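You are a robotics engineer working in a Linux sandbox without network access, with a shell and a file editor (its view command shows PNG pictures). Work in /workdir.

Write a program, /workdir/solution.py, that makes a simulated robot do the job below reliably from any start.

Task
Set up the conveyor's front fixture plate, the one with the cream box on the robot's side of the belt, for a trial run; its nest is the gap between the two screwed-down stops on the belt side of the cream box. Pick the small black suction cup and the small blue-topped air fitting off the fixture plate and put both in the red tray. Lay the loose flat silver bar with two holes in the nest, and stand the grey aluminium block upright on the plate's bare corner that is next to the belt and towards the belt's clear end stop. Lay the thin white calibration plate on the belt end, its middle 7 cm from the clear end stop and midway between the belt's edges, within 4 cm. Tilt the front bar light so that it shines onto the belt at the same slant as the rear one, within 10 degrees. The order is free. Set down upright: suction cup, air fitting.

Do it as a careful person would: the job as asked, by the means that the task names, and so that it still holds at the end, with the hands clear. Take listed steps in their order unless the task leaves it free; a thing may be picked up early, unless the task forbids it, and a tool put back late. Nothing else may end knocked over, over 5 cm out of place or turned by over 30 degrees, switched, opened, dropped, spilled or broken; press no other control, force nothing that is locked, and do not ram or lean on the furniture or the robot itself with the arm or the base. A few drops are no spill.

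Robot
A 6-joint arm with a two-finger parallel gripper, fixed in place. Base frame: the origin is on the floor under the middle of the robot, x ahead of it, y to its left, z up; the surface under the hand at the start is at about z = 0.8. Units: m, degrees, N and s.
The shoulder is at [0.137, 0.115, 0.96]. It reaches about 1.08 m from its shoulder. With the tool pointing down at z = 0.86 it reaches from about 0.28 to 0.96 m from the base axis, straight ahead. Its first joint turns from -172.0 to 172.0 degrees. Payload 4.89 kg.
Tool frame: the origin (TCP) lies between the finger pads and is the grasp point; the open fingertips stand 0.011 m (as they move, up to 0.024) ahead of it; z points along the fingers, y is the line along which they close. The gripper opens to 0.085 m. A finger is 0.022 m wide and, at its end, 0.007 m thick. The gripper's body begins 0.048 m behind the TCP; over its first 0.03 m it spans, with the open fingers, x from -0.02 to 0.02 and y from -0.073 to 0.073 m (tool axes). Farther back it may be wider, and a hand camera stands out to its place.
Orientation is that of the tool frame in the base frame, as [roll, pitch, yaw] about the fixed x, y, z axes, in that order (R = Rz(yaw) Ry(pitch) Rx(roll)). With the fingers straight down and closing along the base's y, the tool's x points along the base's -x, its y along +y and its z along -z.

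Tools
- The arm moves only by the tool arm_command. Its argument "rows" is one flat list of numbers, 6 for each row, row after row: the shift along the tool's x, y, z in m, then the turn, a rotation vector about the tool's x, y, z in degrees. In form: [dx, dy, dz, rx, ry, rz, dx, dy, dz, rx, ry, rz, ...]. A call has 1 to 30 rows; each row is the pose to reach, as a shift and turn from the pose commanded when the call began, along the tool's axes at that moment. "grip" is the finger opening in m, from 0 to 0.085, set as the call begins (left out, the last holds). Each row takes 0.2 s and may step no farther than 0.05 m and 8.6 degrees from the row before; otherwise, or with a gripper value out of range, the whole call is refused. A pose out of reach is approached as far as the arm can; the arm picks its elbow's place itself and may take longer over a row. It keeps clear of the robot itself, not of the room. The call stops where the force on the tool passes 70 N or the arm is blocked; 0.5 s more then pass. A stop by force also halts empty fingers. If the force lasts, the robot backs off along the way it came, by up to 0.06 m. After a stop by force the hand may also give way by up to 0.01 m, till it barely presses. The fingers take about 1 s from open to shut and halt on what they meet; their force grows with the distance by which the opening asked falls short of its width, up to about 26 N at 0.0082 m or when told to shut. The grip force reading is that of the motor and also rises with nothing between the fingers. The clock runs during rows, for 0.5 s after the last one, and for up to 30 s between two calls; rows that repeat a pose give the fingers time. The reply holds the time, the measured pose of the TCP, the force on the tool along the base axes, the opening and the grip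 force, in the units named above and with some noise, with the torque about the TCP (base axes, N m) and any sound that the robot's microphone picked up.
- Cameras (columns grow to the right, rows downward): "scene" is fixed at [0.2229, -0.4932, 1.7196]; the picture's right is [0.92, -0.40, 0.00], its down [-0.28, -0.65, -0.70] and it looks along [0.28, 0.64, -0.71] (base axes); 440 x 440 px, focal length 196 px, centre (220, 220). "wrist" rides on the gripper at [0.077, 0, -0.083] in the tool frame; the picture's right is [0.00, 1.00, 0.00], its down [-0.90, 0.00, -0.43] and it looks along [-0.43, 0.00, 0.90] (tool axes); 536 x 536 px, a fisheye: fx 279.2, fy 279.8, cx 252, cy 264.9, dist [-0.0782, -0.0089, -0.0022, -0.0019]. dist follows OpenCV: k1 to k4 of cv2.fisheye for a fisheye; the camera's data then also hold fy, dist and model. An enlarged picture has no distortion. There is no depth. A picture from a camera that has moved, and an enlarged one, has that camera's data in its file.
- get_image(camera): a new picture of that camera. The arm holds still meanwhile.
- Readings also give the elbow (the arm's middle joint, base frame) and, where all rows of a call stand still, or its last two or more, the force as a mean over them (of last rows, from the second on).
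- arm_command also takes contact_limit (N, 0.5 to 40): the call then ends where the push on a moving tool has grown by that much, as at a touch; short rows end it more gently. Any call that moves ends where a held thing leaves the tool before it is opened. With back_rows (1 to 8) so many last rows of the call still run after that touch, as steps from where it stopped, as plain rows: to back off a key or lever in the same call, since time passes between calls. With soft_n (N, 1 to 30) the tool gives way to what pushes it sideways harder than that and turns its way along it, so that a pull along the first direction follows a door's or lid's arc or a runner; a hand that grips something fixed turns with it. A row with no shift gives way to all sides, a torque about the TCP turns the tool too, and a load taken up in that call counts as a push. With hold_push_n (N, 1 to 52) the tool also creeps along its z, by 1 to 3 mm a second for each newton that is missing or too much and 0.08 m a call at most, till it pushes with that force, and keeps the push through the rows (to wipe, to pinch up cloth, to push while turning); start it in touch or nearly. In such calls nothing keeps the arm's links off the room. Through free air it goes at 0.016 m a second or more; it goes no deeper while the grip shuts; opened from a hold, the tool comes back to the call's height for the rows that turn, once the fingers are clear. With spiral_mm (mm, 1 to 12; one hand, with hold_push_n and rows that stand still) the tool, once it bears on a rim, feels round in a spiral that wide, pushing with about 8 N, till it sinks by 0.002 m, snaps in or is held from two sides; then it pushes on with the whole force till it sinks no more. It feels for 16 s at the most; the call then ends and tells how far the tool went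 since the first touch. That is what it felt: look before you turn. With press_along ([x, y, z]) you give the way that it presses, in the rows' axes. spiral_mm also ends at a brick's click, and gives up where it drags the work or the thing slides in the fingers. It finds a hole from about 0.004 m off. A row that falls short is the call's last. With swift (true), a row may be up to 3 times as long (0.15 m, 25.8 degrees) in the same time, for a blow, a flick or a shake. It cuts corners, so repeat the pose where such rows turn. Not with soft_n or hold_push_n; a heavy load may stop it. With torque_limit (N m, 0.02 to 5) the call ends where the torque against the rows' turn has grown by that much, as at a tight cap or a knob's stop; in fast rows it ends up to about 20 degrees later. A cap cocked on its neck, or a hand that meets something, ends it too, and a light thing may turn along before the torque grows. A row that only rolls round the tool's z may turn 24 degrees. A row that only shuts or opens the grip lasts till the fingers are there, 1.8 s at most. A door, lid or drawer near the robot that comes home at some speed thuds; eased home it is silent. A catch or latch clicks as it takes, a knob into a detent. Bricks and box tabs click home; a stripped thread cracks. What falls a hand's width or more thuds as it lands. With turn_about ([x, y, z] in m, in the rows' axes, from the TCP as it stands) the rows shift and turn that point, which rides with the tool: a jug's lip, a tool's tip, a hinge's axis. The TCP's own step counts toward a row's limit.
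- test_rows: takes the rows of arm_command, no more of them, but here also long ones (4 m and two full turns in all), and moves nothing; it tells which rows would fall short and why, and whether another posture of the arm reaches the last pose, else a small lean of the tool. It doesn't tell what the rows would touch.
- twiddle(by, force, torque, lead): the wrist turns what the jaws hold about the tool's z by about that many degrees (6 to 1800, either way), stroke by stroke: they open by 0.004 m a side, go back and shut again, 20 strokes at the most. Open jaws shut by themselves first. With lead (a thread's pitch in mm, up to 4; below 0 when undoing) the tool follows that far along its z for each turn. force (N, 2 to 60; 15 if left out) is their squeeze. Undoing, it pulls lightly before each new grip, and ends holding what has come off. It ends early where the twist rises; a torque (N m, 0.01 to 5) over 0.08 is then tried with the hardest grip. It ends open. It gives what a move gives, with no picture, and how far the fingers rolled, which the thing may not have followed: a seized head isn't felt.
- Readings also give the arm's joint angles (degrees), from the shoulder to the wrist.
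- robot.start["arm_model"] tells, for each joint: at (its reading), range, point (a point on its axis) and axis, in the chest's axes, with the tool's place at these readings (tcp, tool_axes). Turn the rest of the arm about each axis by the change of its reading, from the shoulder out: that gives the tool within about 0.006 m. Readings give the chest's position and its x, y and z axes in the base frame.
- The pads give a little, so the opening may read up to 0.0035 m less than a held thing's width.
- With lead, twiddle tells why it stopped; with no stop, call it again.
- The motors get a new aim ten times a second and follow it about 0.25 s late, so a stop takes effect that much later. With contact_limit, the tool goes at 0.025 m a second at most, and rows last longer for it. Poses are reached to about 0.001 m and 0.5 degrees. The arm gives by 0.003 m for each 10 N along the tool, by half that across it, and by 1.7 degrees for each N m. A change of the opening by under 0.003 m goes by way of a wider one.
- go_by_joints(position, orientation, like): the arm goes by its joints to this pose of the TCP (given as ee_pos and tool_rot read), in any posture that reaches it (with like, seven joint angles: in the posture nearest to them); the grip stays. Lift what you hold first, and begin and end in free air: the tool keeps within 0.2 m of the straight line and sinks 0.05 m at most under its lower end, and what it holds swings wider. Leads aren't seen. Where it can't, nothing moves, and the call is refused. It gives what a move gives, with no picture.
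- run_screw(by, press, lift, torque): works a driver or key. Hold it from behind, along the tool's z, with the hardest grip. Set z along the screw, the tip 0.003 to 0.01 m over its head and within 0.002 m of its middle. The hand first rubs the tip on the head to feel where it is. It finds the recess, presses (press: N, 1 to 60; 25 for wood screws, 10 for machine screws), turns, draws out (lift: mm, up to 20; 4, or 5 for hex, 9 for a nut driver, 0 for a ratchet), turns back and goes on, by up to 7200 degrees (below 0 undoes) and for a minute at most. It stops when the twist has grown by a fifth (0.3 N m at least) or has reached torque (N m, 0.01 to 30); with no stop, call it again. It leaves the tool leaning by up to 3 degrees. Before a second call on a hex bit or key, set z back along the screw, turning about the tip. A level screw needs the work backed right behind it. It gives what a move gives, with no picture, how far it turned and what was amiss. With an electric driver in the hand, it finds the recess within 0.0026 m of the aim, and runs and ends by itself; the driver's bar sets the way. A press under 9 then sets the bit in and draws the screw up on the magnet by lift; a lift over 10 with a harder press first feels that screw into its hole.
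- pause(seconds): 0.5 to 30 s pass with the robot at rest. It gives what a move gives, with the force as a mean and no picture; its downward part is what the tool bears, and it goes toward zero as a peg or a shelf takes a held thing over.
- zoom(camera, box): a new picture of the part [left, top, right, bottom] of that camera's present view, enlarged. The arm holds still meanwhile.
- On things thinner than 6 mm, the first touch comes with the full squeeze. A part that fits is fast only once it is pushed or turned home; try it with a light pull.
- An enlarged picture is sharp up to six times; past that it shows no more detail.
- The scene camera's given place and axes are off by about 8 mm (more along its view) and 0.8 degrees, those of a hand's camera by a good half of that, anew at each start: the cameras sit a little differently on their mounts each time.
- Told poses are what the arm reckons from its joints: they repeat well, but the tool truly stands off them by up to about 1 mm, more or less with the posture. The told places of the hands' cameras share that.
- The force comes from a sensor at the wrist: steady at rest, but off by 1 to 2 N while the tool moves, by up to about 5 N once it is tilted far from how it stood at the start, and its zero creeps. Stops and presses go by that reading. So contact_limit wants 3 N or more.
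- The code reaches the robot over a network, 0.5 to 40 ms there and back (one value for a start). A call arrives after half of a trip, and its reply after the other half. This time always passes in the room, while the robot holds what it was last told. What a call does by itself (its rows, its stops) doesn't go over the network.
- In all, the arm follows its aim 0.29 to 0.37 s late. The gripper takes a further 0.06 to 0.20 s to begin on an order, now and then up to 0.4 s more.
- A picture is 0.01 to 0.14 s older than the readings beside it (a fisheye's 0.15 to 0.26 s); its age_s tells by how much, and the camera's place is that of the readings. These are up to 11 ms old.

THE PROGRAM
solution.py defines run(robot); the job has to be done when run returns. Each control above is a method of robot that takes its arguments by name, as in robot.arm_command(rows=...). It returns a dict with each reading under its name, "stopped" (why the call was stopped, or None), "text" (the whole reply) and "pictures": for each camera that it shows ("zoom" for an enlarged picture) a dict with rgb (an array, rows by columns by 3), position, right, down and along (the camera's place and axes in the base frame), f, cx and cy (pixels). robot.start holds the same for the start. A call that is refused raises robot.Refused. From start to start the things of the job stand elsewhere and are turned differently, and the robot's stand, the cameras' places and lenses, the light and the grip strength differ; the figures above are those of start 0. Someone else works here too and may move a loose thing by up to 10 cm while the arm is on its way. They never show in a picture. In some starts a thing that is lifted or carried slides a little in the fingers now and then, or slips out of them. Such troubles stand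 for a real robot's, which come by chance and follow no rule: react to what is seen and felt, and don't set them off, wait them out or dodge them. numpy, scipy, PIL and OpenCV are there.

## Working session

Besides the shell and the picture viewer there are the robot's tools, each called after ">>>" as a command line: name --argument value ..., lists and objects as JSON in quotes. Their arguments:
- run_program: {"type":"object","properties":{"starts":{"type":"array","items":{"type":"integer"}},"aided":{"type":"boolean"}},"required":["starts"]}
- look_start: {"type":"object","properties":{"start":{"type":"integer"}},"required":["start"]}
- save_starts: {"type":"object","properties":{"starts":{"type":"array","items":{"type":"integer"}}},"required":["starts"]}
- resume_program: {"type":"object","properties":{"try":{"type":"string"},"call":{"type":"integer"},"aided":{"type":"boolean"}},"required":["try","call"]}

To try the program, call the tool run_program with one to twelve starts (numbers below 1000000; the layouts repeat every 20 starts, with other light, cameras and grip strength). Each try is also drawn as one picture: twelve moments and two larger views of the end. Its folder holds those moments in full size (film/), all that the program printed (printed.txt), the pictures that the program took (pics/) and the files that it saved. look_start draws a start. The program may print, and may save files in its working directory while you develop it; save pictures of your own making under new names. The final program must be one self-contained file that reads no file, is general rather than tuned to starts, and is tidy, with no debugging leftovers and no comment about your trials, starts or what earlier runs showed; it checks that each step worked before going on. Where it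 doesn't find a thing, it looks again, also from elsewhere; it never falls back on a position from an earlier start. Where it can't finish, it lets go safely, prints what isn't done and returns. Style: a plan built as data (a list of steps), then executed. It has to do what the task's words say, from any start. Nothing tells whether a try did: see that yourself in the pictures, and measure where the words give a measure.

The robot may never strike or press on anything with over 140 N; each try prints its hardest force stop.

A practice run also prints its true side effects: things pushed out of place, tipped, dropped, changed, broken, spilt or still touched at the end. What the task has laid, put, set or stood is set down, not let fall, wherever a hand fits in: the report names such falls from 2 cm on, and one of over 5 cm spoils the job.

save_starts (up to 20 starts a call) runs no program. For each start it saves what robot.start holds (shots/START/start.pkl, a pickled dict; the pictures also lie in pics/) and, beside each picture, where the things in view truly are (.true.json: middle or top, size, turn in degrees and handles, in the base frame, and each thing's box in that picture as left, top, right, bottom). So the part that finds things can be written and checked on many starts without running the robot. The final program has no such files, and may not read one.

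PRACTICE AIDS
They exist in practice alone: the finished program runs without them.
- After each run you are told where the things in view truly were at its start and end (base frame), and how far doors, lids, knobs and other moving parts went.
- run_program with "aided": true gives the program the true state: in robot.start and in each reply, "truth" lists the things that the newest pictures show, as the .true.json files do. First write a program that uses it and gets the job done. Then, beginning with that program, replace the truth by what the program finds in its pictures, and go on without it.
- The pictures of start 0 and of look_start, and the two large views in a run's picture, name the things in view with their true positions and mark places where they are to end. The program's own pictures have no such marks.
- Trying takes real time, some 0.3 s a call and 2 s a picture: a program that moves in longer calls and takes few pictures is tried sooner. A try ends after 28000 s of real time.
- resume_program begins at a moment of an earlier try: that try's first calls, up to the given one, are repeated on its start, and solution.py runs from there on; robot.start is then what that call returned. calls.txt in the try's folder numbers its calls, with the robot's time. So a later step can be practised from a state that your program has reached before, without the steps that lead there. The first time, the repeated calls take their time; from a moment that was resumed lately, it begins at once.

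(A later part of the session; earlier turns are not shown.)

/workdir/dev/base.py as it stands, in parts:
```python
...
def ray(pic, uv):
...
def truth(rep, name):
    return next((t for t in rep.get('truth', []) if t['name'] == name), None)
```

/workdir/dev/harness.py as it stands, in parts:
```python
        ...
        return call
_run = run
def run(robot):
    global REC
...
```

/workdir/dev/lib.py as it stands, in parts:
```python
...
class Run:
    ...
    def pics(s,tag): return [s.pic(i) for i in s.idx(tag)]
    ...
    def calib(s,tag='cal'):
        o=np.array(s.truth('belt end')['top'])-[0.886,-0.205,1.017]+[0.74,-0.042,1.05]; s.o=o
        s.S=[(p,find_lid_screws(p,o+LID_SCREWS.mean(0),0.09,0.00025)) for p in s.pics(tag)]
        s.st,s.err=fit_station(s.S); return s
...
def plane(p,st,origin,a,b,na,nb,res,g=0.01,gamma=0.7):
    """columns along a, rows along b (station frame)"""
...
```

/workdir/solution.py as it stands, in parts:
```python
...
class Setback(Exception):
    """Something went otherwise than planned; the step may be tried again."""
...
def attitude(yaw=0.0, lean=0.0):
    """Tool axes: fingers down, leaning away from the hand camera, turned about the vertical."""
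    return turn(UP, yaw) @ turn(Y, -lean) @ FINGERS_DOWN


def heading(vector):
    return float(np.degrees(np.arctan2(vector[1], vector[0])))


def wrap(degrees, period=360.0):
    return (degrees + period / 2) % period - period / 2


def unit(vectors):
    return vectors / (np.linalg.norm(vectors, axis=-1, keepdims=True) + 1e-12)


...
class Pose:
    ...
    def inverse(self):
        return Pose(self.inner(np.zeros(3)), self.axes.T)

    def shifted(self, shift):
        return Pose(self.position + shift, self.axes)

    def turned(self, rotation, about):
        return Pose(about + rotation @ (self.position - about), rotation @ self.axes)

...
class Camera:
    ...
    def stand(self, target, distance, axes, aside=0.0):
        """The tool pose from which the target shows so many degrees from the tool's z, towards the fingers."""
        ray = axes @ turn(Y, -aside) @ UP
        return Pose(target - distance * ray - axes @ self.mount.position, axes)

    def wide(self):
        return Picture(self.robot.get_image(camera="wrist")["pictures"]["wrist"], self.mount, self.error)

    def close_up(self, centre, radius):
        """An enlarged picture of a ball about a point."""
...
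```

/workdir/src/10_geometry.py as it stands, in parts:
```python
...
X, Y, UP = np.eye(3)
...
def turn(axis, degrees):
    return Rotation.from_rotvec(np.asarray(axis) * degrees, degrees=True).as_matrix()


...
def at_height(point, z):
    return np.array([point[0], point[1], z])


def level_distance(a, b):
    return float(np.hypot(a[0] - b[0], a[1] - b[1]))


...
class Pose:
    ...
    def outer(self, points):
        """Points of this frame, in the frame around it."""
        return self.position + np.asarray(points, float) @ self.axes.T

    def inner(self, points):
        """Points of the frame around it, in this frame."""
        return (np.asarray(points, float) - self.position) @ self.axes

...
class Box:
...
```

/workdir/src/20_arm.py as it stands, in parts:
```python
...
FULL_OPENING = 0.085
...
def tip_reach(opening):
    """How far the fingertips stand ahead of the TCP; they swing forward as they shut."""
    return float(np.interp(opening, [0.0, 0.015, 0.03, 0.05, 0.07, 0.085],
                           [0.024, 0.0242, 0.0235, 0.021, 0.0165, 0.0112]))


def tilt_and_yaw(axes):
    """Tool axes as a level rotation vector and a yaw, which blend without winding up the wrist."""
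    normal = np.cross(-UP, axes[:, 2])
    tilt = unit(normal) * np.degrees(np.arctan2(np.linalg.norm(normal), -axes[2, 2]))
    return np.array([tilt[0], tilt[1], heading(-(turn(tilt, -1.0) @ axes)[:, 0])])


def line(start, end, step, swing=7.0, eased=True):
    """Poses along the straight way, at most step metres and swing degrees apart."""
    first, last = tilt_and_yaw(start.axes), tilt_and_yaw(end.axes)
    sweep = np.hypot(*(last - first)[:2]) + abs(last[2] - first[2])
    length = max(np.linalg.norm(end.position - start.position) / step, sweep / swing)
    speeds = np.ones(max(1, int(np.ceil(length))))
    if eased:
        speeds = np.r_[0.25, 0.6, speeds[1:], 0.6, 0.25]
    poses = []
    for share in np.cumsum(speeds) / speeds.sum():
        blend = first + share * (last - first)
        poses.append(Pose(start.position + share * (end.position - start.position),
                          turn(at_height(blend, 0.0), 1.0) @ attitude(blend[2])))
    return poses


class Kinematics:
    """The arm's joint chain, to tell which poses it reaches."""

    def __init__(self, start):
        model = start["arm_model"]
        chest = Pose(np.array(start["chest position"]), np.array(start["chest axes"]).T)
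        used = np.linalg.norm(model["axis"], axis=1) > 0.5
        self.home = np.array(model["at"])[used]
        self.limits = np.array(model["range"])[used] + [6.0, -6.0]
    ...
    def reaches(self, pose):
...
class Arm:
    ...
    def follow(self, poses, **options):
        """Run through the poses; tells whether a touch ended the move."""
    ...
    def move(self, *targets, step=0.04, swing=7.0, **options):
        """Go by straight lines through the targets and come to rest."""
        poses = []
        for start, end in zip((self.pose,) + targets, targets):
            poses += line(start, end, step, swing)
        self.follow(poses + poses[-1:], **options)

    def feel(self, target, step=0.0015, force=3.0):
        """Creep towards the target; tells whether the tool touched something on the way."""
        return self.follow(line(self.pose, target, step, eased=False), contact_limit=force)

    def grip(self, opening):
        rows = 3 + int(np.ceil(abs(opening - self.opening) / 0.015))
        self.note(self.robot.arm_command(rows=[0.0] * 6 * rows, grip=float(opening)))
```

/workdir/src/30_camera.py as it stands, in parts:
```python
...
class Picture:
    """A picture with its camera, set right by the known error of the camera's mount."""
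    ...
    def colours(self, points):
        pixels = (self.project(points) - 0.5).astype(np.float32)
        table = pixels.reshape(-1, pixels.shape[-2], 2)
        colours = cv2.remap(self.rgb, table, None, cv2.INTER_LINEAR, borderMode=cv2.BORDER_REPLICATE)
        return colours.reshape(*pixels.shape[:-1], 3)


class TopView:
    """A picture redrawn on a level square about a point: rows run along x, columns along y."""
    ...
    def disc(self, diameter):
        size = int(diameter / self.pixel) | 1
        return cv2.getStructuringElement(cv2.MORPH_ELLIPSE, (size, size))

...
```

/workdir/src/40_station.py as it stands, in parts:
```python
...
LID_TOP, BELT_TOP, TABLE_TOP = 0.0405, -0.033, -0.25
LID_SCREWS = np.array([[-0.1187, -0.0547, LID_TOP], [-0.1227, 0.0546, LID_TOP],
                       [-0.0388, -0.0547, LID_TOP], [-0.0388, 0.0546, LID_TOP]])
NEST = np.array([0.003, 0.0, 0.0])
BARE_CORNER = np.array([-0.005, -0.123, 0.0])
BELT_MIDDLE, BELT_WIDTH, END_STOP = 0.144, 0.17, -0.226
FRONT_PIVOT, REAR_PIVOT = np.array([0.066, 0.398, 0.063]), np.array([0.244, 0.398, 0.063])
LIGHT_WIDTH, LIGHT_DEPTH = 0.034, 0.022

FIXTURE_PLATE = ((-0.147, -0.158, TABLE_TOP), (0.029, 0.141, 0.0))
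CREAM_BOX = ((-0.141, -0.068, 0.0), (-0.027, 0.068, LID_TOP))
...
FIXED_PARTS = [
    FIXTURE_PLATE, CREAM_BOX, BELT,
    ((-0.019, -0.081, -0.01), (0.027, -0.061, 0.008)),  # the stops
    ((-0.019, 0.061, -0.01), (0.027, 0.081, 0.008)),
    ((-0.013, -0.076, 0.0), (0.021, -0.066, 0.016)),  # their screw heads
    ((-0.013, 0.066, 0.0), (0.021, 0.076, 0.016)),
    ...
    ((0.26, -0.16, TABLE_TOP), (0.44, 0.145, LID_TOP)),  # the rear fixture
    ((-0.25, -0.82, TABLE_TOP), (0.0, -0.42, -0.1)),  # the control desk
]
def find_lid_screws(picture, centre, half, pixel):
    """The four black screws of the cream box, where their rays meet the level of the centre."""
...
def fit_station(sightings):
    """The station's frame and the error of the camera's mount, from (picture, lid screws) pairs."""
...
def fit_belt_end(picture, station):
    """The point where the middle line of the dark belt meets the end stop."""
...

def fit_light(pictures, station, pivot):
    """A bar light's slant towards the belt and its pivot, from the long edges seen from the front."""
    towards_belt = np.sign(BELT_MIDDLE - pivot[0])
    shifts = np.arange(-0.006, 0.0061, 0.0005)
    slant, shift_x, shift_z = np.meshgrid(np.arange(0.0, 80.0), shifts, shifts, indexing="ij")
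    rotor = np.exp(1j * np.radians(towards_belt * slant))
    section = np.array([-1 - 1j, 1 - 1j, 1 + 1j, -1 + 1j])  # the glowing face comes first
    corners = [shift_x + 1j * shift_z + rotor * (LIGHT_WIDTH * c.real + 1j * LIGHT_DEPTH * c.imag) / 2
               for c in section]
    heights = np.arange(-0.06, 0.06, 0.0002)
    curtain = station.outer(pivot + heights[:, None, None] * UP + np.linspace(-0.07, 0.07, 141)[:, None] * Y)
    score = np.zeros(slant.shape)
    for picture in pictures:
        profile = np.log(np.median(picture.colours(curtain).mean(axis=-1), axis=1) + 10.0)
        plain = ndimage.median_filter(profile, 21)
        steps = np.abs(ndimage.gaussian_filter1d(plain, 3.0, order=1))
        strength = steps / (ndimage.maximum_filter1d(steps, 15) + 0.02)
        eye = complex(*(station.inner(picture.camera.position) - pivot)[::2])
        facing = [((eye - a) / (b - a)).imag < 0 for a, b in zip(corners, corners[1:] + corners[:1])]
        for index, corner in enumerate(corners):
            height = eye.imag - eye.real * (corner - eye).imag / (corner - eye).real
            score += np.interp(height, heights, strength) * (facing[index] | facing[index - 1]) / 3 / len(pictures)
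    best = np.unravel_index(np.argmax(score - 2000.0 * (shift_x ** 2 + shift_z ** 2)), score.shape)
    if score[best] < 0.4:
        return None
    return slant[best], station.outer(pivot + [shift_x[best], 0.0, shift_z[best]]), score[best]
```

View /workdir/v/a.png

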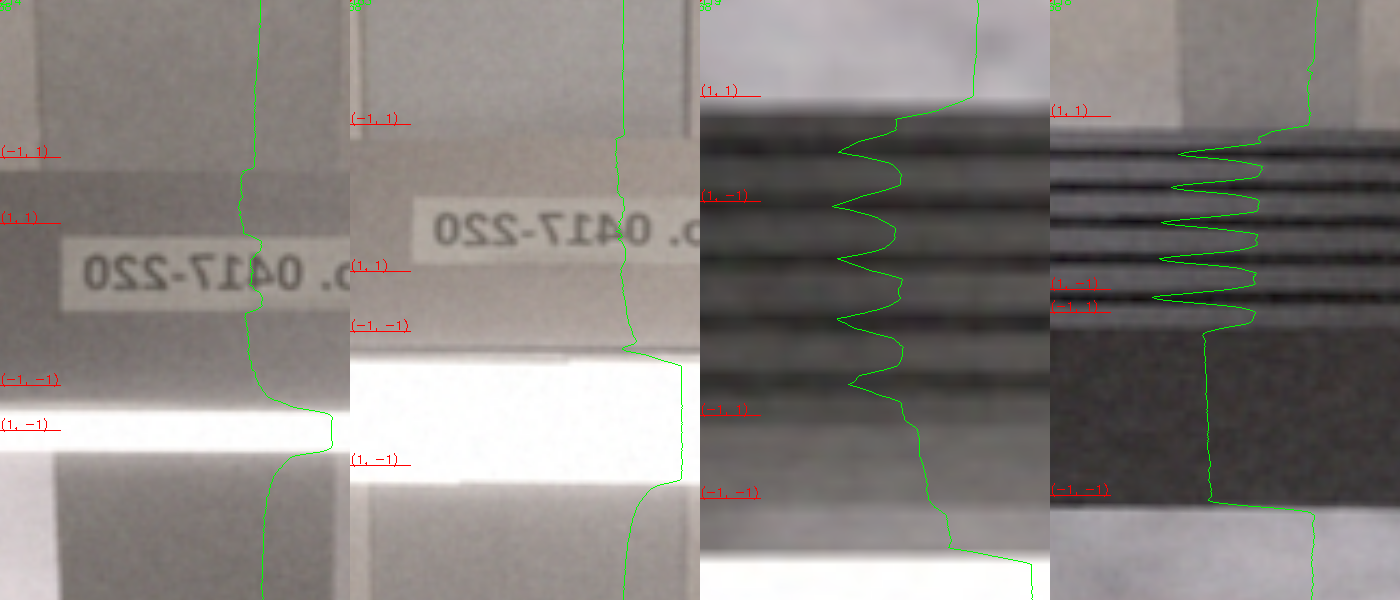

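```bash
cd /workdir && python3 - <<'E'
s=open('src/40_station.py').read()
i=s.index('def fit_light')
s=s[:i]+'''def light_marks(picture, curtain):
    """How much each level line of a curtain of points looks like an edge, a groove, and where a glow begins."""
    grey = ndimage.uniform_filter1d(picture.colours(curtain).mean(axis=-1), 5, axis=1)
    shade = np.log(grey + 10.0)
    smooth = ndimage.grey_closing(shade, (17, 1))
    grooves = np.median(smooth - shade, axis=1)
    edges = np.median(np.abs(ndimage.gaussian_filter1d(smooth, 3.0, axis=0, order=1)), axis=1)
    glow = np.median(grey, axis=1) > 0.9 * max(grey.max(), 200.0)
    rise = ndimage.gaussian_filter1d(glow.astype(float), 4.0, order=1) * 4.0 * np.sqrt(2 * np.pi)
    return (edges / (ndimage.maximum_filter1d(edges, 21) + 0.01),
            grooves / (ndimage.maximum_filter1d(grooves, 15) + 0.15), rise)


def fit_light(pictures, station, pivot):
    """A bar light's slant towards the belt and its pivot, from its edges, grooved back and glowing face."""
    shifts = np.arange(-0.007, 0.0071, 0.00035)
    slant, shift_x, shift_z = np.meshgrid(np.arange(0.0, 80.0), shifts, shifts, indexing="ij")
    rotor = np.exp(1j * np.radians(np.sign(BELT_MIDDLE - pivot[0]) * slant))
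    heights = np.arange(-0.06, 0.06, 0.0002)
    curtain = station.outer(pivot + heights[:, None, None] * UP + np.linspace(-0.06, 0.06, 121)[:, None] * Y)

    def point(across, back):
        return shift_x + 1j * shift_z + rotor * complex(across * LIGHT_WIDTH, back * LIGHT_DEPTH) / 2

    corners = [point(-1, -1), point(1, -1), point(1, 1), point(-1, 1)]
    score = np.zeros(slant.shape)
    for picture in pictures:
        eye = complex(*(station.inner(picture.camera.position) - pivot)[::2])
        edges, grooves, rise = light_marks(picture, curtain)

        def mark(marks, where):
            return np.interp(eye.imag - eye.real * (where - eye).imag / (where - eye).real, heights, marks)

        facing = [((eye - a) / (b - a)).imag < 0 for a, b in zip(corners, corners[1:] + corners[:1])]
        score += sum(mark(edges, corners[i]) * (facing[i] | facing[i - 1]) for i in range(4)) / 3
        score += sum(mark(grooves, point(across, 1)) for across in LIGHT_GROOVES) / 5 * facing[2]
        score += (mark(rise, corners[1]) - mark(rise, corners[0])) / 2 * facing[0]
    best = np.unravel_index(np.argmax(score - 3000.0 * (shift_x ** 2 + shift_z ** 2)), score.shape)
    if score[best] < 0.75 * len(pictures):
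        return None
    return float(slant[best]), station.outer(pivot + [shift_x[best], 0.0, shift_z[best]]), score[best]


'''
s=s.replace("LIGHT_WIDTH, LIGHT_DEPTH = 0.034, 0.022\n","LIGHT_WIDTH, LIGHT_DEPTH = 0.034, 0.022\nLIGHT_GROOVES = np.linspace(-0.706, 0.706, 5)\n")
open('src/40_station.py','w').write(s)
E
cat > src/50_things.py <<'E'
# ---------------------------------------------------------------- the loose things


class EdgeView(TopView):
    """Sharp edges of a top view as complex numbers: strength up to 1, at twice the angle of their normal."""

    def __init__(self, picture, centre, half, pixel):
        super().__init__(picture, centre, half, pixel)
        self.eye = picture.camera.position
        smooth = cv2.GaussianBlur(np.log(self.rgb + 60.0), (0, 0), 1.1)
        slopes = np.gradient(smooth, axis=0) + 1j * np.gradient(smooth, axis=1)
        squared = (slopes ** 2).mean(axis=2)
        size = np.sqrt(np.abs(squared)).astype(np.float32)
        ridge = cv2.morphologyEx(size, cv2.MORPH_TOPHAT, self.disc(9 * pixel))
        strength = ridge ** 2 / (cv2.dilate(ridge, self.disc(5 * pixel)) ** 2 + 0.005 ** 2)
        self.edges = 1.4 * ndimage.gaussian_filter(strength * self.seen * squared / (np.abs(squared) + 1e-12), 0.9)

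    def at(self, points):
        rays = points - self.eye
        level = self.eye + rays * ((self.points[0, 0, 2] - self.eye[2]) / rays[..., 2:])
        cells = np.moveaxis((level - self.points[0, 0])[..., :2] / self.pixel, -1, 0)
        return ndimage.map_coordinates(self.edges, cells, order=1), cells[0] + 1j * cells[1]

    def support(self, curves):
        """How well each curve (a row of points) runs along an edge, up to 1."""
        edges, cells = self.at(curves)
        tangents = np.gradient(cells, axis=-1)
        return -(edges * np.exp(-2j * np.angle(tangents))).real.mean(axis=-1)

    def rectangles(self, length, width, count):
        """Middle and yaw of the likeliest rectangles of that size."""
        side = len(self.edges)
        middle = ((side - 1) / 2,) * 2
        best, best_yaw = np.zeros((side, side)), np.zeros((side, side))
        rows, columns = length / self.pixel, width / self.pixel
        for yaw in np.arange(0.0, 90.0 if length == width else 180.0, np.clip(200.0 / rows, 2.5, 6.0)):
            warp = cv2.getRotationMatrix2D(middle, -yaw, 1.0)
            edges = (self.edges * np.exp(-2j * np.radians(yaw))).real.astype(np.float32)
            edges = cv2.warpAffine(edges, warp, (side, side))
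            ends = cv2.dilate(cv2.blur(edges, (int(0.75 * columns) | 1, 1)), np.ones((3, 1)))
            flanks = cv2.dilate(cv2.blur(-edges, (1, int(0.8 * rows) | 1)), np.ones((1, 3)))
            sides = np.array([np.roll(ends, way * round(rows / 2), 0) for way in (1, -1)]
                             + [np.roll(flanks, way * round(columns / 2), 1) for way in (1, -1)])
            score = cv2.warpAffine(0.75 * sides.mean(axis=0) + 0.25 * sides.min(axis=0), warp, (side, side),
                                   flags=cv2.INTER_LINEAR | cv2.WARP_INVERSE_MAP)
            best_yaw[score > best] = yaw
            best = np.maximum(best, score)
        return [(self.point(*cell), best_yaw[cell]) for cell in peaks(best, 5, 0.25, count)]


def peaks(score, spacing, least, count):
    cells = np.argwhere((score == ndimage.maximum_filter(score, spacing)) & (score > least))
    return sorted(map(tuple, cells), key=lambda cell: -score[cell])[:count]


def circle(radius, centre=(0.0, 0.0, 0.0), count=24):
    angles = np.arange(count) * 2 * np.pi / count
    return np.asarray(centre) + radius * np.c_[np.cos(angles), np.sin(angles), np.zeros(count)]


def climb(score, pose, shift, swing):
    """The best-scoring pose nearby, moved and turned in the level plane."""
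    def moved(step):
        return Pose(pose.position + shift * at_height(step, 0.0), turn(UP, swing * step[2]) @ pose.axes)

    simplex = np.vstack([np.zeros(3), np.eye(3)]) - 0.25
    fit = minimize(lambda step: -score(moved(step)), np.zeros(3), method="Nelder-Mead",
                   options={"initial_simplex": simplex, "xatol": 0.05, "fatol": 0.002})
    return -fit.fun, moved(fit.x)


@dataclass(eq=False)
class Thing:
    """A loose thing. Its frame: the origin in the middle of its foot, x along its length, z up."""
    name: str
    size: tuple
    grip_width: float
    tip_heights: tuple  # where over its foot the fingertips may hold it, the best first

    def box(self, pose):
        length, width, height = self.size
        return Box(pose, (-length / 2, -width / 2, 0.0), (length / 2, width / 2, height))

    def middle(self, pose):
        return pose.outer(UP * self.size[2] / 2)

    @property
    def radius(self):
        return float(np.linalg.norm(self.size)) / 2


@dataclass(eq=False)
class Cuboid(Thing):
    holes: tuple = ()
    least_brightness: float = 35.0

    def spot(self, picture, centre, half):
        """Scored poses of what looks like this thing, resting on the level of the centre."""
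        length, width, height = self.size
        pixel = max(0.0008, half / 200)
        view = EdgeView(picture, centre + height * UP, half + self.radius, pixel)
        found = []
        for middle, yaw in view.rectangles(length, width, 8):
            pose = Pose(middle - height * UP, turn(UP, yaw))
            score, pose = climb(lambda trial: self.match(view, trial), pose, 1.5 * pixel, 3.0)
            if score > 0.3 and self.plausible(picture, pose):
                found.append((score, pose))
        return found

    def match(self, view, pose):
        """How well the edges that face the camera show, and how plain the top is."""
        half = np.array(self.size) / 2
        eye = pose.inner(view.eye) - half[2] * UP
        facing = {(axis, way): way * eye[axis] - half[axis] > 0.06 * np.linalg.norm(eye)
                  for axis in range(3) for way in (1, -1)}
        curves, weights = [], []
        for first, second in itertools.combinations(facing, 2):
            if first[0] != second[0] and (facing[first] or facing[second]):
                shares = np.tile(np.linspace(-0.75, 0.75, 24)[:, None], 3)
                shares[:, first[0]], shares[:, second[0]] = first[1], second[1]
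                curves.append((shares + UP) * half)
                on_top = any(way * pose.axes[2, axis] > 0.7 for axis, way in (first, second))
                weights.append(1.0 if on_top else 40.0 * half.min())
        for offset in self.holes:
            curves.append(circle(0.003, (offset, 0.0, self.size[2])))
            weights.append(1.0)
        clutter = np.abs(view.at(self.top_face(pose))[0]).mean()
        return np.average(view.support(pose.outer(curves)), weights=weights) - clutter

    def top_face(self, pose):
        """Points on the plain part of the face that is uppermost."""
        axis = int(np.argmax(np.abs(pose.axes[2])))
        shares = np.array(list(itertools.product(np.linspace(-0.6, 0.6, 7), repeat=2)))
        points = (np.insert(shares, axis, np.sign(pose.axes[2, axis]), axis=1) + UP) * self.size / 2
        for offset in self.holes:
            points = points[np.hypot(points[:, 0] - offset, points[:, 1]) > 0.007]
        return pose.outer(points)

    def plausible(self, picture, pose):
        top = np.median(picture.colours(self.top_face(pose)), axis=0)
        holes = [picture.colours(pose.outer(circle(0.0017, (offset, 0.0, self.size[2])))).mean(axis=1)
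                 for offset in self.holes]
        return (top.mean() > self.least_brightness and top.min() > 0.55 * top.max()
                and all(np.percentile(hole, 25) < 0.88 * top.mean() for hole in holes))


class SuctionCup(Thing):
    def spot(self, picture, centre, half):
        """Scored poses of black rings as wide as the cup's skirt."""
        view = TopView(picture, centre + 0.0015 * UP, half + self.radius, max(0.0003, half / 300))
        shade = np.log(cv2.GaussianBlur(view.rgb.max(axis=2), (0, 0), 1.0) + 10.0)
        rim = self.size[0] / 2

        def ring(radius):
            cells = np.round(circle(radius)[:, :2] / view.pixel).astype(int)
            return np.array([np.roll(shade, tuple(-cell), (0, 1)) for cell in cells])

        skirt = ring(rim - 0.0015)
        score = np.clip((ring(rim + 0.0015) - skirt) / 0.6, -1.0, 1.0).mean(axis=0)
        black = np.maximum(np.median(skirt, axis=0), np.median(ring(0.65 * rim), axis=0)) < np.log(110.0)
        score = cv2.GaussianBlur(score * black * view.seen, (0, 0), 0.0006 / view.pixel)
        return [(score[cell], Pose(at_height(view.point(*cell), centre[2]))) for cell in peaks(score, 15, 0.35, 4)]


class AirFitting(Thing):
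    def spot(self, picture, centre, half):
        """Scored poses of blue patches as wide as the fitting's cap."""
        view = TopView(picture, centre + (self.size[2] - 0.0015) * UP, half + self.radius, max(0.0003, half / 300))
        red, green, blue = np.moveaxis(cv2.GaussianBlur(view.rgb, (0, 0), 1.0), -1, 0)
        patches = view.patches(blue > 1.2 * np.maximum(red, green) + 12.0)
        found = [(1.0 - 0.6 * abs(np.log(area / 0.00012)), Pose(at_height(middle, centre[2])))
                 for middle, area, _ in patches]
        return [(score, pose) for score, pose in found if score > 0.3]


class Tray(Thing):
    def spot(self, picture, centre, half):
        """Scored poses of red rectangles as large as the tray's rim."""
        view = TopView(picture, centre + self.size[2] * UP, half + self.radius, 0.001)
        red, green, blue = np.moveaxis(cv2.GaussianBlur(view.rgb, (0, 0), 1.0), -1, 0)
        found = []
        for _, _, outline in view.patches(red > 1.4 * np.maximum(green, blue) + 12.0):
            middle, sides, yaw = cv2.minAreaRect(outline.astype(np.float32))
            score = 1.0 - 15.0 * np.abs(np.sort(sides)[::-1] - self.size[:2]).max()
            found.append((score, Pose(at_height(middle, centre[2]), turn(UP, yaw + 90.0 * (sides[0] < sides[1])))))
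        return [(score, pose) for score, pose in found if score > 0.3]


CUP = SuctionCup("suction cup", (0.0205, 0.0205, 0.024), 0.008, (0.011, 0.0135, 0.0165))
FITTING = AirFitting("air fitting", (0.015, 0.015, 0.021), 0.014, (0.005, 0.0105))
BAR = Cuboid("silver bar", (0.046, 0.019, 0.008), 0.019, (0.001,), holes=(-0.012, 0.012))
BLOCK = Cuboid("aluminium block", (0.03, 0.03, 0.046), 0.03, (0.019,), least_brightness=20.0)
PLATE = Cuboid("calibration plate", (0.1, 0.07, 0.004), 0.07, (0.0006,), least_brightness=110.0)
TRAY = Tray("red tray", (0.172, 0.122, 0.028), 0.0, ())


E
cat > /tmp/t.py <<'E'
import sys,time; sys.path.insert(0,'dev')
from lib import *
for s in (0,14):
    r=Run(f'runs/007_start{s}').calib(); st=r.st
    a=r.pics('rear0'); b=r.pics('rear1')
    for k,pv in ((0,REAR_PIVOT),(1,FRONT_PIVOT)):
        for ps in ([a[k],b[k]],):
            f=fit_light(ps,st,pv); print(s,k,len(ps),f and (f[0],f[1]-r.o-pv,f[2]))
N={CUP:'spare suction cup',FITTING:'push-in air fitting',BAR:'spare stop block',BLOCK:'aluminium sample block',PLATE:'dotted calibration plate',TRAY:'reject tray'}
for d in sorted(glob.glob('runs/005_*')):
    out=d[-7:]; t0=time.time()
    for th,n in ((PLATE,'t0'),(BAR,'t0'),(BLOCK,'t0'),(BLOCK,'t1'),(TRAY,'t1'),(CUP,'f1_0'),(FITTING,'f1_0')):
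        rep=pickle.load(open(f'{d}/{n}.pkl','rb')); p=Picture(list(rep['pictures'].values())[0],r.cam.mount,np.zeros(6))
        T=[t for t in rep['truth'] if t['name']==N[th]][0]; c=np.array(T.get('centre',T.get('top')))
        F=sorted(th.spot(p,at_height(p.camera.position,0.8 if c[2]<1 else 1.05),0.28 if c[2]<1 else 0.16),key=lambda f:-f[0])
        good=[f[0] for f in F if level_distance(f[1].position,c)<0.02]; bad=[f[0] for f in F if level_distance(f[1].position,c)>=0.02]
        out+=f' | {th.name.split()[-1]} {max(good+[0]):.2f}/{max(bad+[0]):.2f}'
    print(out,round(time.time()-t0,1))
E
python3 /tmp/t.py
```

```text
0 0 2 (41.0, array([-0.0008, -0.0006, -0.0016]), np.float64(2.824414256001883))
0 1 2 (5.0, array([-0.0001, -0.0003, -0.0009]), np.float64(2.8173298980655366))
14 0 2 (41.0, array([ 0.0018,  0.0016, -0.0018]), np.float64(2.8129626821394402))
14 1 2 (6.0, array([ 0.0025,  0.0007, -0.0014]), np.float64(2.6880268990861302))
_start1 | plate 0.69/0.00 | bar 0.50/0.00 | block 0.58/0.43 | block 0.43/0.00 | tray 0.77/0.00 | cup 0.95/0.52 | fitting 0.00/0.00 1.6
start14 | plate 0.63/0.00 | bar 0.58/0.00 | block 0.68/0.00 | block 0.62/0.00 | tray 0.86/0.00 | cup 0.98/0.59 | fitting 0.00/0.00 1.7
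start15 | plate 0.84/0.00 | bar 0.55/0.00 | block 0.62/0.40 | block 0.60/0.00 | tray 0.89/0.00 | cup 0.92/0.44 | fitting 0.65/0.00 1.5
_start2 | plate 0.78/0.00 | bar 0.45/0.00 | block 0.57/0.32 | block 0.68/0.00 | tray 0.91/0.00 | cup 0.96/0.49 | fitting 0.96/0.00 1.7
_start3 | plate 0.85/0.00 | bar 0.34/0.00 | block 0.47/0.00 | block 0.40/0.00 | tray 0.87/0.00 | cup 0.91/0.53 | fitting 0.99/0.00 1.6
_start4 | plate 0.83/0.00 | bar 0.54/0.00 | block 0.69/0.37 | block 0.61/0.35 | tray 0.84/0.00 | cup 0.94/0.55 | fitting 0.98/0.00 1.6
_start5 | plate 0.47/0.00 | bar 0.46/0.00 | block 0.55/0.00 | block 0.51/0.00 | tray 0.93/0.00 | cup 0.76/0.47 | fitting 0.88/0.00 1.8
_start7 | plate 0.78/0.00 | bar 0.53/0.00 | block 0.69/0.00 | block 0.54/0.00 | tray 0.95/0.00 | cup 0.72/0.49 | fitting 0.92/0.00 1.8
_start8 | plate 0.99/0.00 | bar 0.56/0.00 | block 0.65/0.37 | block 0.49/0.00 | tray 0.70/0.00 | cup 0.95/0.43 | fitting 0.78/0.00 1.7
_start9 | plate 0.80/0.00 | bar 0.63/0.00 | block 0.51/0.00 | block 0.48/0.00 | tray 0.79/0.00 | cup 0.97/0.00 | fitting 0.99/0.00 1.6
```

```bash
cd /workdir && cat > /tmp/t.py <<'E'
import sys; sys.path.insert(0,'dev')
from base import *
p=pickle.load(open('runs/003_start0/s1.pkl','rb'))['pictures']['zoom']
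for uv in ((232,268),(222,165),(268,170),(228,100),(335,625),(520,120)):
    d=ray(p,np.array(uv)*440/660); print(uv,(p['position']+d*(0.357-p['position'][1])/d[1]).round(3),(p['position']+d*(0.895-p['position'][0])/d[0]).round(3))
E
python3 /tmp/t.py
python3 - <<'E'
s=open('/workdir/src/20_arm.py').read()
i=s.index('def line('); j=s.index('class Kinematics')
s=s[:i]+'''def way(start, end, step, swing=7.0, eased=True):
    """Poses from start to end, curving round the base, at most step metres and swing degrees apart."""
    first, last = (np.r_[np.hypot(*pose.position[:2]), heading(pose.position), pose.position[2],
                         tilt_and_yaw(pose.axes)] for pose in (start, end))
    change = last - first
    travel = np.linalg.norm([change[0], np.radians(change[1]) * max(first[0], last[0]), change[2]])
    sweep = np.hypot(*change[3:5]) + abs(change[5])
    speeds = np.ones(max(1, int(np.ceil(max(travel / step, sweep / swing)))))
    if eased:
        speeds = np.r_[0.25, 0.6, speeds[1:], 0.6, 0.25]
    blends = first + np.outer(np.cumsum(speeds) / speeds.sum(), change)
    return [Pose(turn(UP, bearing) @ [radius, 0.0, z], turn([tilt_x, tilt_y, 0.0], 1.0) @ attitude(yaw))
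            for radius, bearing, z, tilt_x, tilt_y, yaw in blends]


def box_points(low, high, spacing):
    """Points on the faces of a box."""
    ticks = [np.linspace(a, b, int(abs(b - a) / spacing) + 2) for a, b in zip(low, high)]
    points = np.stack(np.meshgrid(*ticks), axis=-1).reshape(-1, 3)
    return points[((points == low) | (points == high)).any(axis=1)]


def hand_points(opening, spacing=0.004):
    """Points on the fingers, their links, the gripper, the camera and the wrist, in the tool frame."""
    pad = np.array([0.0, opening / 2, tip_reach(opening)])
    finger = pad + np.vstack([box_points((-0.011, 0.0, -0.007), (0.011, 0.0075, 0.0), spacing),
                              box_points((-0.011, 0.0, -0.038), (0.011, 0.014, -0.007), 1.5 * spacing),
                              box_points((-0.02, 0.0, -0.043), (0.02, 0.022, -0.038), 3 * spacing),
                              box_points((-0.02, 0.0, -0.06), (0.02, 0.034, -0.043), 3 * spacing)])
    return np.vstack([finger, finger * [1, -1, 1],
                      box_points((-0.02, -0.073, -0.09), (0.02, 0.073, -0.04), 0.02),
                      box_points((-0.056, -0.04, -0.2), (0.04, 0.04, -0.078), 0.03),
                      box_points((0.06, -0.02, -0.115), (0.098, 0.02, -0.078), 0.02),
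                      box_points((-0.05, -0.05, -0.3), (0.05, 0.05, -0.2), 0.04)])


'''+s[j:]
s=s.replace('poses += line(','poses += way(').replace('self.follow(line(','self.follow(way(').replace('Go by straight lines through','Go through')
open('/workdir/src/20_arm.py','w').write(s)
s=open('/workdir/src/40_station.py').read()
s=s.replace(", score[best]\n","\n").replace("0.398, 0.063]), np.array([0.244, 0.398, 0.063]","0.398, 0.0625]), np.array([0.244, 0.398, 0.0625]")
s=s.replace("""    ((-0.25, -0.82""","""    ((0.044, 0.28, BELT_TOP), (0.266, 0.516, 0.09)),  # the bar lights
    ((0.125, 0.37, 0.37), (0.5, 0.43, 0.7)),  # the camera over them
    ((-0.25, -0.82""")
open('/workdir/src/40_station.py','w').write(s)
E
cat > src/60_cell.py <<'E'
# ---------------------------------------------------------------- getting about and looking

TRAVEL_CLEARANCE = 0.025
GRIP_CLEARANCE = 0.004
STATION_LOOKOUTS = [(0.70, -5.0, 15.0), (0.68, -25.0, 10.0), (0.68, 18.0, 10.0), (0.55, 0.0, 0.0), (0.70, 0.0, 35.0)]
CALIBRATION_VIEWS = [(0, 0, 0.2), (-90, 0, 0.2), (-90, 30, 0.24), (0, 35, 0.3), (90, 30, 0.24), (90, 0, 0.2)]
LOOKOUTS = [((-0.005, -0.06, 0.0), 0.22, 0), ((-0.37, -0.08, TABLE_TOP), 0.33, 0), ((-0.37, 0.22, TABLE_TOP), 0.36, 0),
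            ((-0.01, 0.0, 0.0), 0.24, -70), ((-0.3, 0.05, TABLE_TOP), 0.3, -80), ((-0.36, -0.24, TABLE_TOP), 0.36, 40),
            ((-0.33, 0.45, TABLE_TOP), 0.4, 0), ((-0.42, -0.05, TABLE_TOP), 0.27, 70), ((0.14, -0.1, BELT_TOP), 0.28, 0)]


class Cell:
    """The robot at the station, with what it has seen there."""

    def __init__(self, robot):
        self.arm = Arm(robot)
        self.camera = Camera(robot, self.arm)
        self.rest = self.arm.pose
        self.station = None
        self.places = {}
        self.held, self.in_hand = None, None

    def survey(self):
        """Find the station by its cream box and learn how the hand camera sits on its mount."""
        for radius, bearing, lean in STATION_LOOKOUTS:
            self.arm.move(self.within_reach(Pose(turn(UP, bearing) @ [radius, 0.0, 1.3], attitude(bearing, lean))))
            picture = self.camera.wide()
            screws = find_lid_screws(picture, at_height(self.arm.pose.position, 0.8 - TABLE_TOP + LID_TOP), 0.3, 0.0008)
            if screws is None:
                continue
            station = fit_station([(picture, screws)])[0]
            lid, sightings = station.outer(LID_SCREWS.mean(axis=0)), []
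            for yaw, lean, distance in CALIBRATION_VIEWS:
                self.arm.move(self.viewpoint(lid, distance, attitude(station.yaw + yaw, lean), 8.0))
                picture = self.camera.close_up(lid, 0.08)
                screws = find_lid_screws(picture, lid, 0.095, 0.00025)
                if screws is not None:
                    sightings.append((picture, screws))
            if len(sightings) >= len(CALIBRATION_VIEWS) - 2:
                self.station, self.camera.error = fit_station(sightings)
                return
        raise Setback("the fixture plate's cream box is not to be seen")

    def obstacles(self, but=None):
        return ([Box(self.station, *part) for part in FIXED_PARTS]
                + [thing.box(pose) for thing, pose in self.places.items() if thing not in (but, TRAY)]
                + (TRAY.walls(self.places[TRAY]) if TRAY in self.places else []))

    def clearance(self, points, but=None):
        return min(box.distance(points).min() for box in self.obstacles(but))

    def level_under(self, point):
        """The height of the fixed surface under a point."""
        local = self.station.inner(point)[:2]
        tops = [high[2] for low, high in FIXED_PARTS if (local > low[:2]).all() and (local < high[:2]).all()]
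        return self.station.position[2] + max(tops, default=TABLE_TOP)

    def within_reach(self, pose, about=None, most=50.0):
        """The pose, leant outwards about a point as little as the arm needs to reach it."""
        about = pose.position if about is None else about
        for lean in np.arange(0.0, most + 0.1, 1.0 if most < 20.0 else 2.5):
            leant = pose.turned(turn(unit(np.cross(about, UP)), lean), about)
            if self.arm.reaches(leant):
                return leant
        raise Setback("a place lies out of the arm's reach")

    def viewpoint(self, target, distance, axes, aside=0.0):
        return self.within_reach(self.camera.stand(target, distance, axes, aside), target)

    def travel(self, target):
        """Go to a pose in free air, over whatever lies between."""
        start = self.arm.pose
        points = hand_points(self.arm.opening, 0.012)
        if self.held:
            box = self.held.box(self.in_hand)
            points = np.vstack([points, self.in_hand.outer(box_points(box.low, box.high, 0.015))])
        lowest = min(start.position[2], target.position[2])
        for height in np.arange(lowest, max(lowest, self.station.position[2] + 0.2) + 0.01, 0.02):
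            ends = [pose if pose.position[2] >= height else
                    self.within_reach(Pose(at_height(pose.position, height), pose.axes)) for pose in (start, target)]
            swept = np.vstack([pose.outer(points) for pose in ends[:1] + way(*ends, 0.02, 10.0, eased=False)])
            if self.clearance(swept) > TRAVEL_CLEARANCE:
                stations = [pose for pose in ends if pose is not start and pose is not target]
                return self.arm.move(*stations, target, step=0.03 if self.held else 0.045)
        raise Setback("there is no free way to a place")

    def spot(self, thing, picture, centre, half):
        """Poses of the thing near a point on a surface, the likeliest first."""
        found = sorted(thing.spot(picture, centre, half), key=lambda entry: -entry[0])
        return [(score, pose) for score, pose in found if abs(self.level_under(pose.position) - centre[2]) < 0.005]

    def glance(self, thing, point):
        """The thing's pose if an enlarged picture from here shows it near that point."""
        picture = self.camera.close_up(point + thing.size[2] / 2 * UP, thing.radius + 0.025)
        found = self.spot(thing, picture, point, 0.025)
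        return found[0][1] if found and found[0][0] > thing.sure else None

    def inspect(self, thing, point, yaw=None):
        """Look closely at where the thing should be, from another side too if it doesn't show."""
        yaw = tilt_and_yaw(self.arm.pose.axes)[2] if yaw is None else yaw
        distance = 0.16 + max(thing.size[2], 1.2 * thing.radius)
        for view_yaw, aside in ((yaw, thing.aside), (yaw - 60.0 * np.sign(yaw - heading(point)), 18.0 - thing.aside)):
            self.travel(self.viewpoint(point, distance, attitude(view_yaw), aside))
            pose = self.glance(thing, point)
            if pose:
                self.places[thing] = pose
                return pose
        self.places.pop(thing, None)
        return None

    def search(self, things, near=None):
        """Look round from one lookout after another until all these things are found."""
        lookouts = [(self.station.outer(point), distance, yaw) for point, distance, yaw in LOOKOUTS]
        if near is not None:
            lookouts.sort(key=lambda lookout: level_distance(lookout[0], near))
        missing = list(things)
        for point, distance, yaw in lookouts:
            self.travel(self.viewpoint(point, distance, attitude(yaw)))
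            picture = self.camera.wide()
            for thing in list(missing):
                rough = self.spot(thing, picture, point, 0.8 * distance)[:3]
                pose = next(filter(None, (self.glance(thing, guess.position) for _, guess in rough)), None)
                if pose:
                    self.places[thing] = pose
                    missing.remove(thing)
            if not missing:
                return
        raise Setback("not to be seen: " + ", ".join(thing.name for thing in missing))

    def find(self, thing, yaw_for=lambda pose: None):
        """The thing's pose from a fresh close look, wherever it has got to."""
        near = self.arm.pose.position
        for _ in range(3):
            if thing not in self.places:
                self.search([thing], near)
            near = self.places[thing].position
            pose = self.inspect(thing, near, yaw_for(self.places[thing]))
            if pose:
                return pose
        raise Setback(f"the {thing.name} doesn't show in a close look")

    # ------------------------------------------------------------ picking and placing

    def choose_grasp(self, thing, pose):
        """The tool pose and opening that take the thing with the most room round the hand."""
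        options = []
        for (yaw, (rank, tip), shift, gap, lean) in itertools.product(
                thing.grasp_yaws(pose), enumerate(thing.tip_heights), (0.0, 0.003, -0.003), (0.016, 0.01), (0, 20)):
            yaw = wrap(yaw)
            cost = abs(yaw - heading(pose.position) + 10.0) / 90 + rank + abs(shift) * 300 + (0.016 - gap) * 200 + lean / 4
            options.append((cost, yaw, tip, shift, min(thing.grip_width + gap, FULL_OPENING), lean))
        hands, best = {}, (-np.inf, None, None)
        for cost, yaw, tip, shift, opening, lean in sorted(options):
            if opening not in hands:
                hands[opening] = np.vstack([hand_points(opening), hand_points(thing.grip_width)])
            axes = attitude(yaw, lean)
            tips = pose.position + (tip + 0.011 * np.sin(np.radians(lean))) * UP + shift * axes[:, 0]
            tool = Pose(tips - tip_reach(thing.grip_width) * axes[:, 2], axes)
            room = min(self.clearance(tool.outer(hands[opening]), thing), GRIP_CLEARANCE)
            if room > best[0] + 0.0005 and abs(yaw) < 135.0 and self.arm.reaches(tool):
                best = (room, tool, opening)
            if best[0] > GRIP_CLEARANCE - 0.0005:
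                break
        if best[0] < 0.0:
            raise Setback(f"there is no room to take the {thing.name}")
        return best[1:]

    def pick(self, thing):
        pose = self.find(thing, lambda seen: tilt_and_yaw(self.choose_grasp(thing, seen)[0].axes)[2])
        tool, opening = self.choose_grasp(thing, pose)
        self.arm.grip(opening)
        self.arm.move(self.within_reach(tool.shifted((thing.size[2] + 0.03) * UP)), tool.shifted((thing.size[2] + 0.006) * UP))
        if thing.size[2] < 0.01:
            sink = tip_reach(thing.grip_width) - tip_reach(opening) + thing.tip_heights[0]
            if not self.arm.feel(tool.shifted(-(sink + 0.006) * UP)):
                raise Setback(f"there is no surface under the {thing.name}")
            rise = (self.arm.pose.position[2] + sink - tool.position[2]) * UP
            if rise[2] > 0.0055:
                raise Setback(f"a finger came down on the {thing.name}")
            tool, pose = tool.shifted(rise), pose.shifted(rise)
            self.arm.follow([tool])
        elif self.arm.feel(tool, 0.004):
            raise Setback(f"a finger met something on the way to the {thing.name}")
        self.arm.grip(0.0)
        if abs(self.arm.opening - thing.grip_width + 0.001) > 0.0045:
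            raise Setback(f"the fingers missed the {thing.name}")
        self.held, self.in_hand = thing, self.arm.pose.inverse() @ pose
        del self.places[thing]
        self.arm.move(self.within_reach(tool.shifted(0.05 * UP)), step=0.015)
        self.check_hold()

    def check_hold(self):
        if self.arm.opening < self.held.grip_width / 2:
            raise Setback(f"the {self.held.name} slipped out of the fingers")

    def choose_release(self, goals):
        """Of these poses for the held thing, the one that leaves the hand most room; with the tool's pose."""
        hand = hand_points(min(self.arm.opening + 0.014, FULL_OPENING))
        options = []
        for goal in goals:
            tool = goal @ self.in_hand.inverse()
            yaw = tilt_and_yaw(tool.axes)[2]
            room = min(self.clearance(tool.outer(hand)), 2 * GRIP_CLEARANCE)
            if room > 0.0 and abs(yaw - heading(goal.position)) < 125.0:
                options.append((abs(yaw - heading(goal.position) + 10.0) / 90 - 1000 * room, goal, tool))
        if not options:
            raise Setback(f"there is no room to set the {self.held.name} down")
        _, goal, tool = min(options, key=lambda option: option[0])
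        return goal, self.within_reach(tool, goal.position, 12.0)

    def put(self, goals):
        thing = self.held
        goal, tool = self.choose_release(goals)
        self.travel(self.within_reach(tool.shifted(0.06 * UP), goal.position + 0.06 * UP))
        self.check_hold()
        self.arm.move(self.within_reach(tool.shifted(0.025 * UP), goal.position + 0.025 * UP), step=0.015)
        if not self.arm.feel(tool.shifted(-0.008 * UP), 0.002):
            raise Setback(f"the {thing.name} found no surface")
        self.let_go()
        self.places[thing] = goal

    def let_go(self):
        self.arm.grip(min(self.arm.opening + 0.014, FULL_OPENING))
        self.held = None
        self.arm.move(self.within_reach(self.arm.pose.shifted(0.06 * UP)), step=0.02)

    def recover(self):
        """After a setback: set down what is still held, and lift the open hand clear."""
        if self.held and self.arm.opening > 0.003:
            self.arm.feel(Pose(at_height(self.arm.pose.position, self.level_under(self.arm.pose.position)), self.arm.pose.axes), 0.004)
        self.let_go()


E
cat > src/70_plan.py <<'E'
# ---------------------------------------------------------------- the steps


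class InTray:
    def goals(self, cell, thing):
        tray = cell.find(TRAY)
        others = [pose.position for other, pose in cell.places.items() if other is not TRAY]
        spots = tray.outer([[along, 0.0, 0.002] for along in (-0.03, 0.03)])
        spot = max(spots, key=lambda point: min([0.055] + [level_distance(point, other) for other in others])
                   + 0.01 * np.hypot(*point[:2]))
        return [Pose(spot, turn(UP, yaw)) for yaw in range(0, 360, 20)]

    def holds(self, cell, pose):
        return (np.abs(cell.places[TRAY].inner(pose.position)) < np.array(TRAY.size) / 2).all()


@dataclass
class OnFixture:
    point: np.ndarray
    leeway: tuple
    yaws: tuple

    def goals(self, cell, thing):
        return [cell.station @ Pose(self.point, turn(UP, yaw)) for yaw in self.yaws]

    def holds(self, cell, pose):
        return (np.abs(cell.station.inner(pose.position) - self.point) < self.leeway).all()


@dataclass
class OnBeltEnd:
    from_stop: float
    leeway: float

    def point(self, cell):
        return cell.belt_end + self.from_stop * cell.station.axes[:, 1]

    def goals(self, cell, thing):
        return [Pose(self.point(cell), turn(UP, cell.station.yaw + yaw)) for yaw in (90, 270)]

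    def holds(self, cell, pose):
        return np.linalg.norm(pose.position - self.point(cell)) < self.leeway


@dataclass
class Transfer:
    words: str
    thing: Thing
    place: object

    def do(self, cell):
        cell.pick(self.thing)
        cell.put(self.place.goals(cell, self.thing))

    def done(self, cell):
        return self.place.holds(cell, cell.find(self.thing))


@dataclass
class Survey:
    words: str

    def do(self, cell):
        cell.survey()
        end = cell.station.outer([BELT_MIDDLE, END_STOP + 0.04, BELT_TOP])
        cell.travel(cell.viewpoint(end, 0.28, attitude(cell.station.yaw, 25.0), 5.0))
        cell.belt_end = fit_belt_end(cell.camera.close_up(end, 0.12), cell.station)
        cell.search([CUP, FITTING, BAR, BLOCK, PLATE, TRAY])

    def done(self, cell):
        return cell.belt_end is not None


@dataclass
class MatchLights:
    words: str
    leeway: float

    def measure(self, cell):
        """Slant and pivot of the front and the rear light."""
        front, rear = [], []
        for x, z, lean in ((0.03, 0.215, 45.0), (-0.01, 0.165, 56.0)):
            cell.travel(cell.within_reach(cell.station @ Pose(np.array([x, FRONT_PIVOT[1], z]), attitude(0.0, lean))))
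            front.append(cell.camera.close_up(cell.station.outer(FRONT_PIVOT), 0.065))
            rear.append(cell.camera.close_up(cell.station.outer(REAR_PIVOT), 0.065))
        fits = fit_light(front, cell.station, FRONT_PIVOT), fit_light(rear, cell.station, REAR_PIVOT)
        print('lights', fits)
        if None in fits:
            raise Setback("a bar light is not to be seen")
        return fits

    def do(self, cell):
        (slant, pivot), (wanted, _) = self.measure(cell)
        along = cell.station.axes[:, 1]
        pivot = pivot - 0.06 * along

        def hold(angle, back=0.0):
            axes = turn(-along, angle) @ attitude(cell.station.yaw + 90.0)
            return Pose(pivot - (0.01 + back) * axes[:, 2], axes)

        first = next(angle for angle in np.arange(slant, 80.0) if cell.arm.reaches(hold(angle)))
        cell.arm.grip(0.06)
        cell.travel(cell.within_reach(hold(first, 0.065), pivot))
        if cell.arm.feel(hold(first), 0.005, 4.0):
            raise Setback("a finger met something on the way to the front light")
        cell.arm.grip(0.0)
        if abs(cell.arm.opening - LIGHT_WIDTH) > 0.007:
            raise Setback("the fingers missed the front light")
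        angles = np.linspace(first, wanted, int(abs(wanted - first) / 2.5) + 2)
        cell.arm.follow([hold(angle) for angle in angles] + [hold(wanted)] * 2)
        cell.arm.grip(0.06)
        cell.arm.move(cell.within_reach(hold(wanted, 0.08), pivot), step=0.02)

    def done(self, cell):
        (slant, _), (wanted, _) = self.measure(cell)
        return abs(slant - wanted) <= self.leeway


PLAN = [
    Survey("find the station and the loose things"),
    Transfer("stand the suction cup in the red tray", CUP, InTray()),
    Transfer("stand the air fitting in the red tray", FITTING, InTray()),
    Transfer("lay the calibration plate on the belt end", PLATE, OnBeltEnd(0.07, 0.025)),
    Transfer("lay the silver bar in the nest", BAR, OnFixture(NEST, (0.015, 0.03, 0.005), (0, 180))),
    Transfer("stand the aluminium block on the bare corner", BLOCK,
             OnFixture(BARE_CORNER, (0.016, 0.016, 0.005), (0, 90, 180, 270))),
    MatchLights("tilt the front bar light to the rear one's slant", 5.0),
]


def run(robot):
    cell = Cell(robot)
    for step in PLAN:
        for _ in range(3):
            try:
                step.do(cell)
                if step.done(cell):
                    break
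                print("check failed:", step.words)
            except (Setback, robot.Refused) as setback:
                print(f"Setback in '{step.words}': {setback}")
                cell.recover()
    cell.travel(cell.rest)
E
python3 - <<'E'
s=open('/workdir/src/50_things.py').read()
s=s.replace('''the best first

''','''the best first
    sure: float = 0.5  # the score from which a close look counts as having seen it
    aside: float = 0.0  # the angle from the vertical at which it is best looked at

    def grasp_yaws(self, pose):
        return range(0, 360, 15)

''',1)
s=s.replace('''    least_brightness: float = 35.0

''','''    least_brightness: float = 35.0

    def grasp_yaws(self, pose):
        return pose.yaw + np.arange(0, 360, 90 if self.size[0] == self.size[1] else 180)

''')
s=s.replace('''class Tray(Thing):
''','''class Tray(Thing):
    def walls(self, pose):
        x, y, height = self.size[0] / 2, self.size[1] / 2, self.size[2]
        return [Box(pose, (-x, -y, 0.0), (0.005 - x, y, height)), Box(pose, (x - 0.005, -y, 0.0), (x, y, height)),
                Box(pose, (-x, -y, 0.0), (x, 0.005 - y, height)), Box(pose, (-x, y - 0.005, 0.0), (x, y, height))]

''')
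s=s.replace("(0.011, 0.0135, 0.0165))","(0.011, 0.0135, 0.0165), 0.6)").replace("(0.001,), holes","(0.001,), 0.4, 12.0, holes").replace("(0.019,), least","(0.019,), 0.45, 15.0, least").replace("(0.0006,), least","(0.0006,), 0.45, 8.0, least")
open('/workdir/src/50_things.py','w').write(s)
s=open('/workdir/dev/harness.py').read()
s=s.replace('''_run = run
''','''_N = {CUP:'spare suction cup',FITTING:'push-in air fitting',BAR:'spare stop block',BLOCK:'aluminium sample block',PLATE:'dotted calibration plate',TRAY:'reject tray'}
_LOG = open('dev.txt', 'w')
def _p(*a): print(len(REC.log) - 1, *a, file=_LOG, flush=True)
np.set_printoptions(precision=4, suppress=True, linewidth=200)
def _wrap(cls, name, after):
    f = getattr(cls, name)
    def g(self, *a, **k):
        r = f(self, *a, **k); after(self, r, *a); return r
    setattr(cls, name, g)
def _spot(self, r, thing, picture, centre, half):
    T = REC.truth.get(_N[thing]); e = ''
    if T and r: e = f"err {((thing.middle(r[0][1]) - T.get('centre', T.get('top')))[:2] * 1000).round(1)} tilt {T.get('tilt')}"
    _p('spot', thing.name, 'wide' if half > 0.05 else 'close', [round(float(s), 2) for s, _ in r][:3], r and (r[0][1].position, round(r[0][1].yaw), round(r[0][1].axes[2, 2], 1)), e)
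_wrap(Cell, 'spot', _spot)
_wrap(Cell, 'survey', lambda s, r: (_p('station', s.station.position, round(s.station.yaw, 2), s.camera.error), _pk.dump((s.station.position, s.station.axes, s.camera.error), open('cal.pkl', 'wb'))))
_wrap(Cell, 'choose_grasp', lambda s, r, t, p: _p('grasp', t.name, r[0].position, tilt_and_yaw(r[0].axes).round(), r[1]))
_wrap(Cell, 'choose_release', lambda s, r, g: _p('release', r[0].position, r[1].position, tilt_and_yaw(r[1].axes).round()))
_wrap(Arm, 'feel', lambda s, r, t, *a: _p('feel', r, 'left', ((s.pose.position - t.position) * 1000).round(1), REC.log[-1][2]['force']))
_wrap(Arm, 'grip', lambda s, r, o: _p('grip', round(o, 4), s.opening, REC.log[-1][2]['gripper_force'], REC.log[-1][2]['force'], REC.log[-1][2]['torque']))
def _hold(s, r):
    if not REC.truth: return
    REC.tag = 'inhand'; s.camera.close_up(s.arm.pose.outer(s.held.middle(s.in_hand)), s.held.radius + 0.02); REC.tag = ''
    T = REC.truth[_N[s.held]]
    _p('inhand', s.held.name, s.arm.opening, 'off', ((s.arm.pose.inner(T['centre']) - s.held.middle(s.in_hand)) * 1000).round(1), 'tilt', T['tilt'])
_wrap(Cell, 'check_hold', _hold)
_run = run
''')
open('/workdir/dev/harness.py','w').write(s)
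E
cat > dev/build.sh <<'E'
cd /workdir
if [ "$1" = dev ]; then cat src/*.py dev/harness.py $2 > solution.py; else cat src/*.py > solution.py; fi
python3 -m py_compile solution.py && rm -rf __pycache__
E
sh dev/build.sh dev
```

```text
(232, 268) [0.881 0.357 1.44 ] [0.895 0.376 1.434]
(222, 165) [0.844 0.357 1.54 ] [0.895 0.427 1.526]
(268, 170) [0.905 0.357 1.532] [0.895 0.345 1.534]
(228, 100) [0.838 0.357 1.594] [0.895 0.435 1.583]
(335, 625) [1.255 0.357 0.819] [0.895 0.06  1.133]
(520, 120) [1.257 0.357 1.556] [0.895 0.06  1.613]
```

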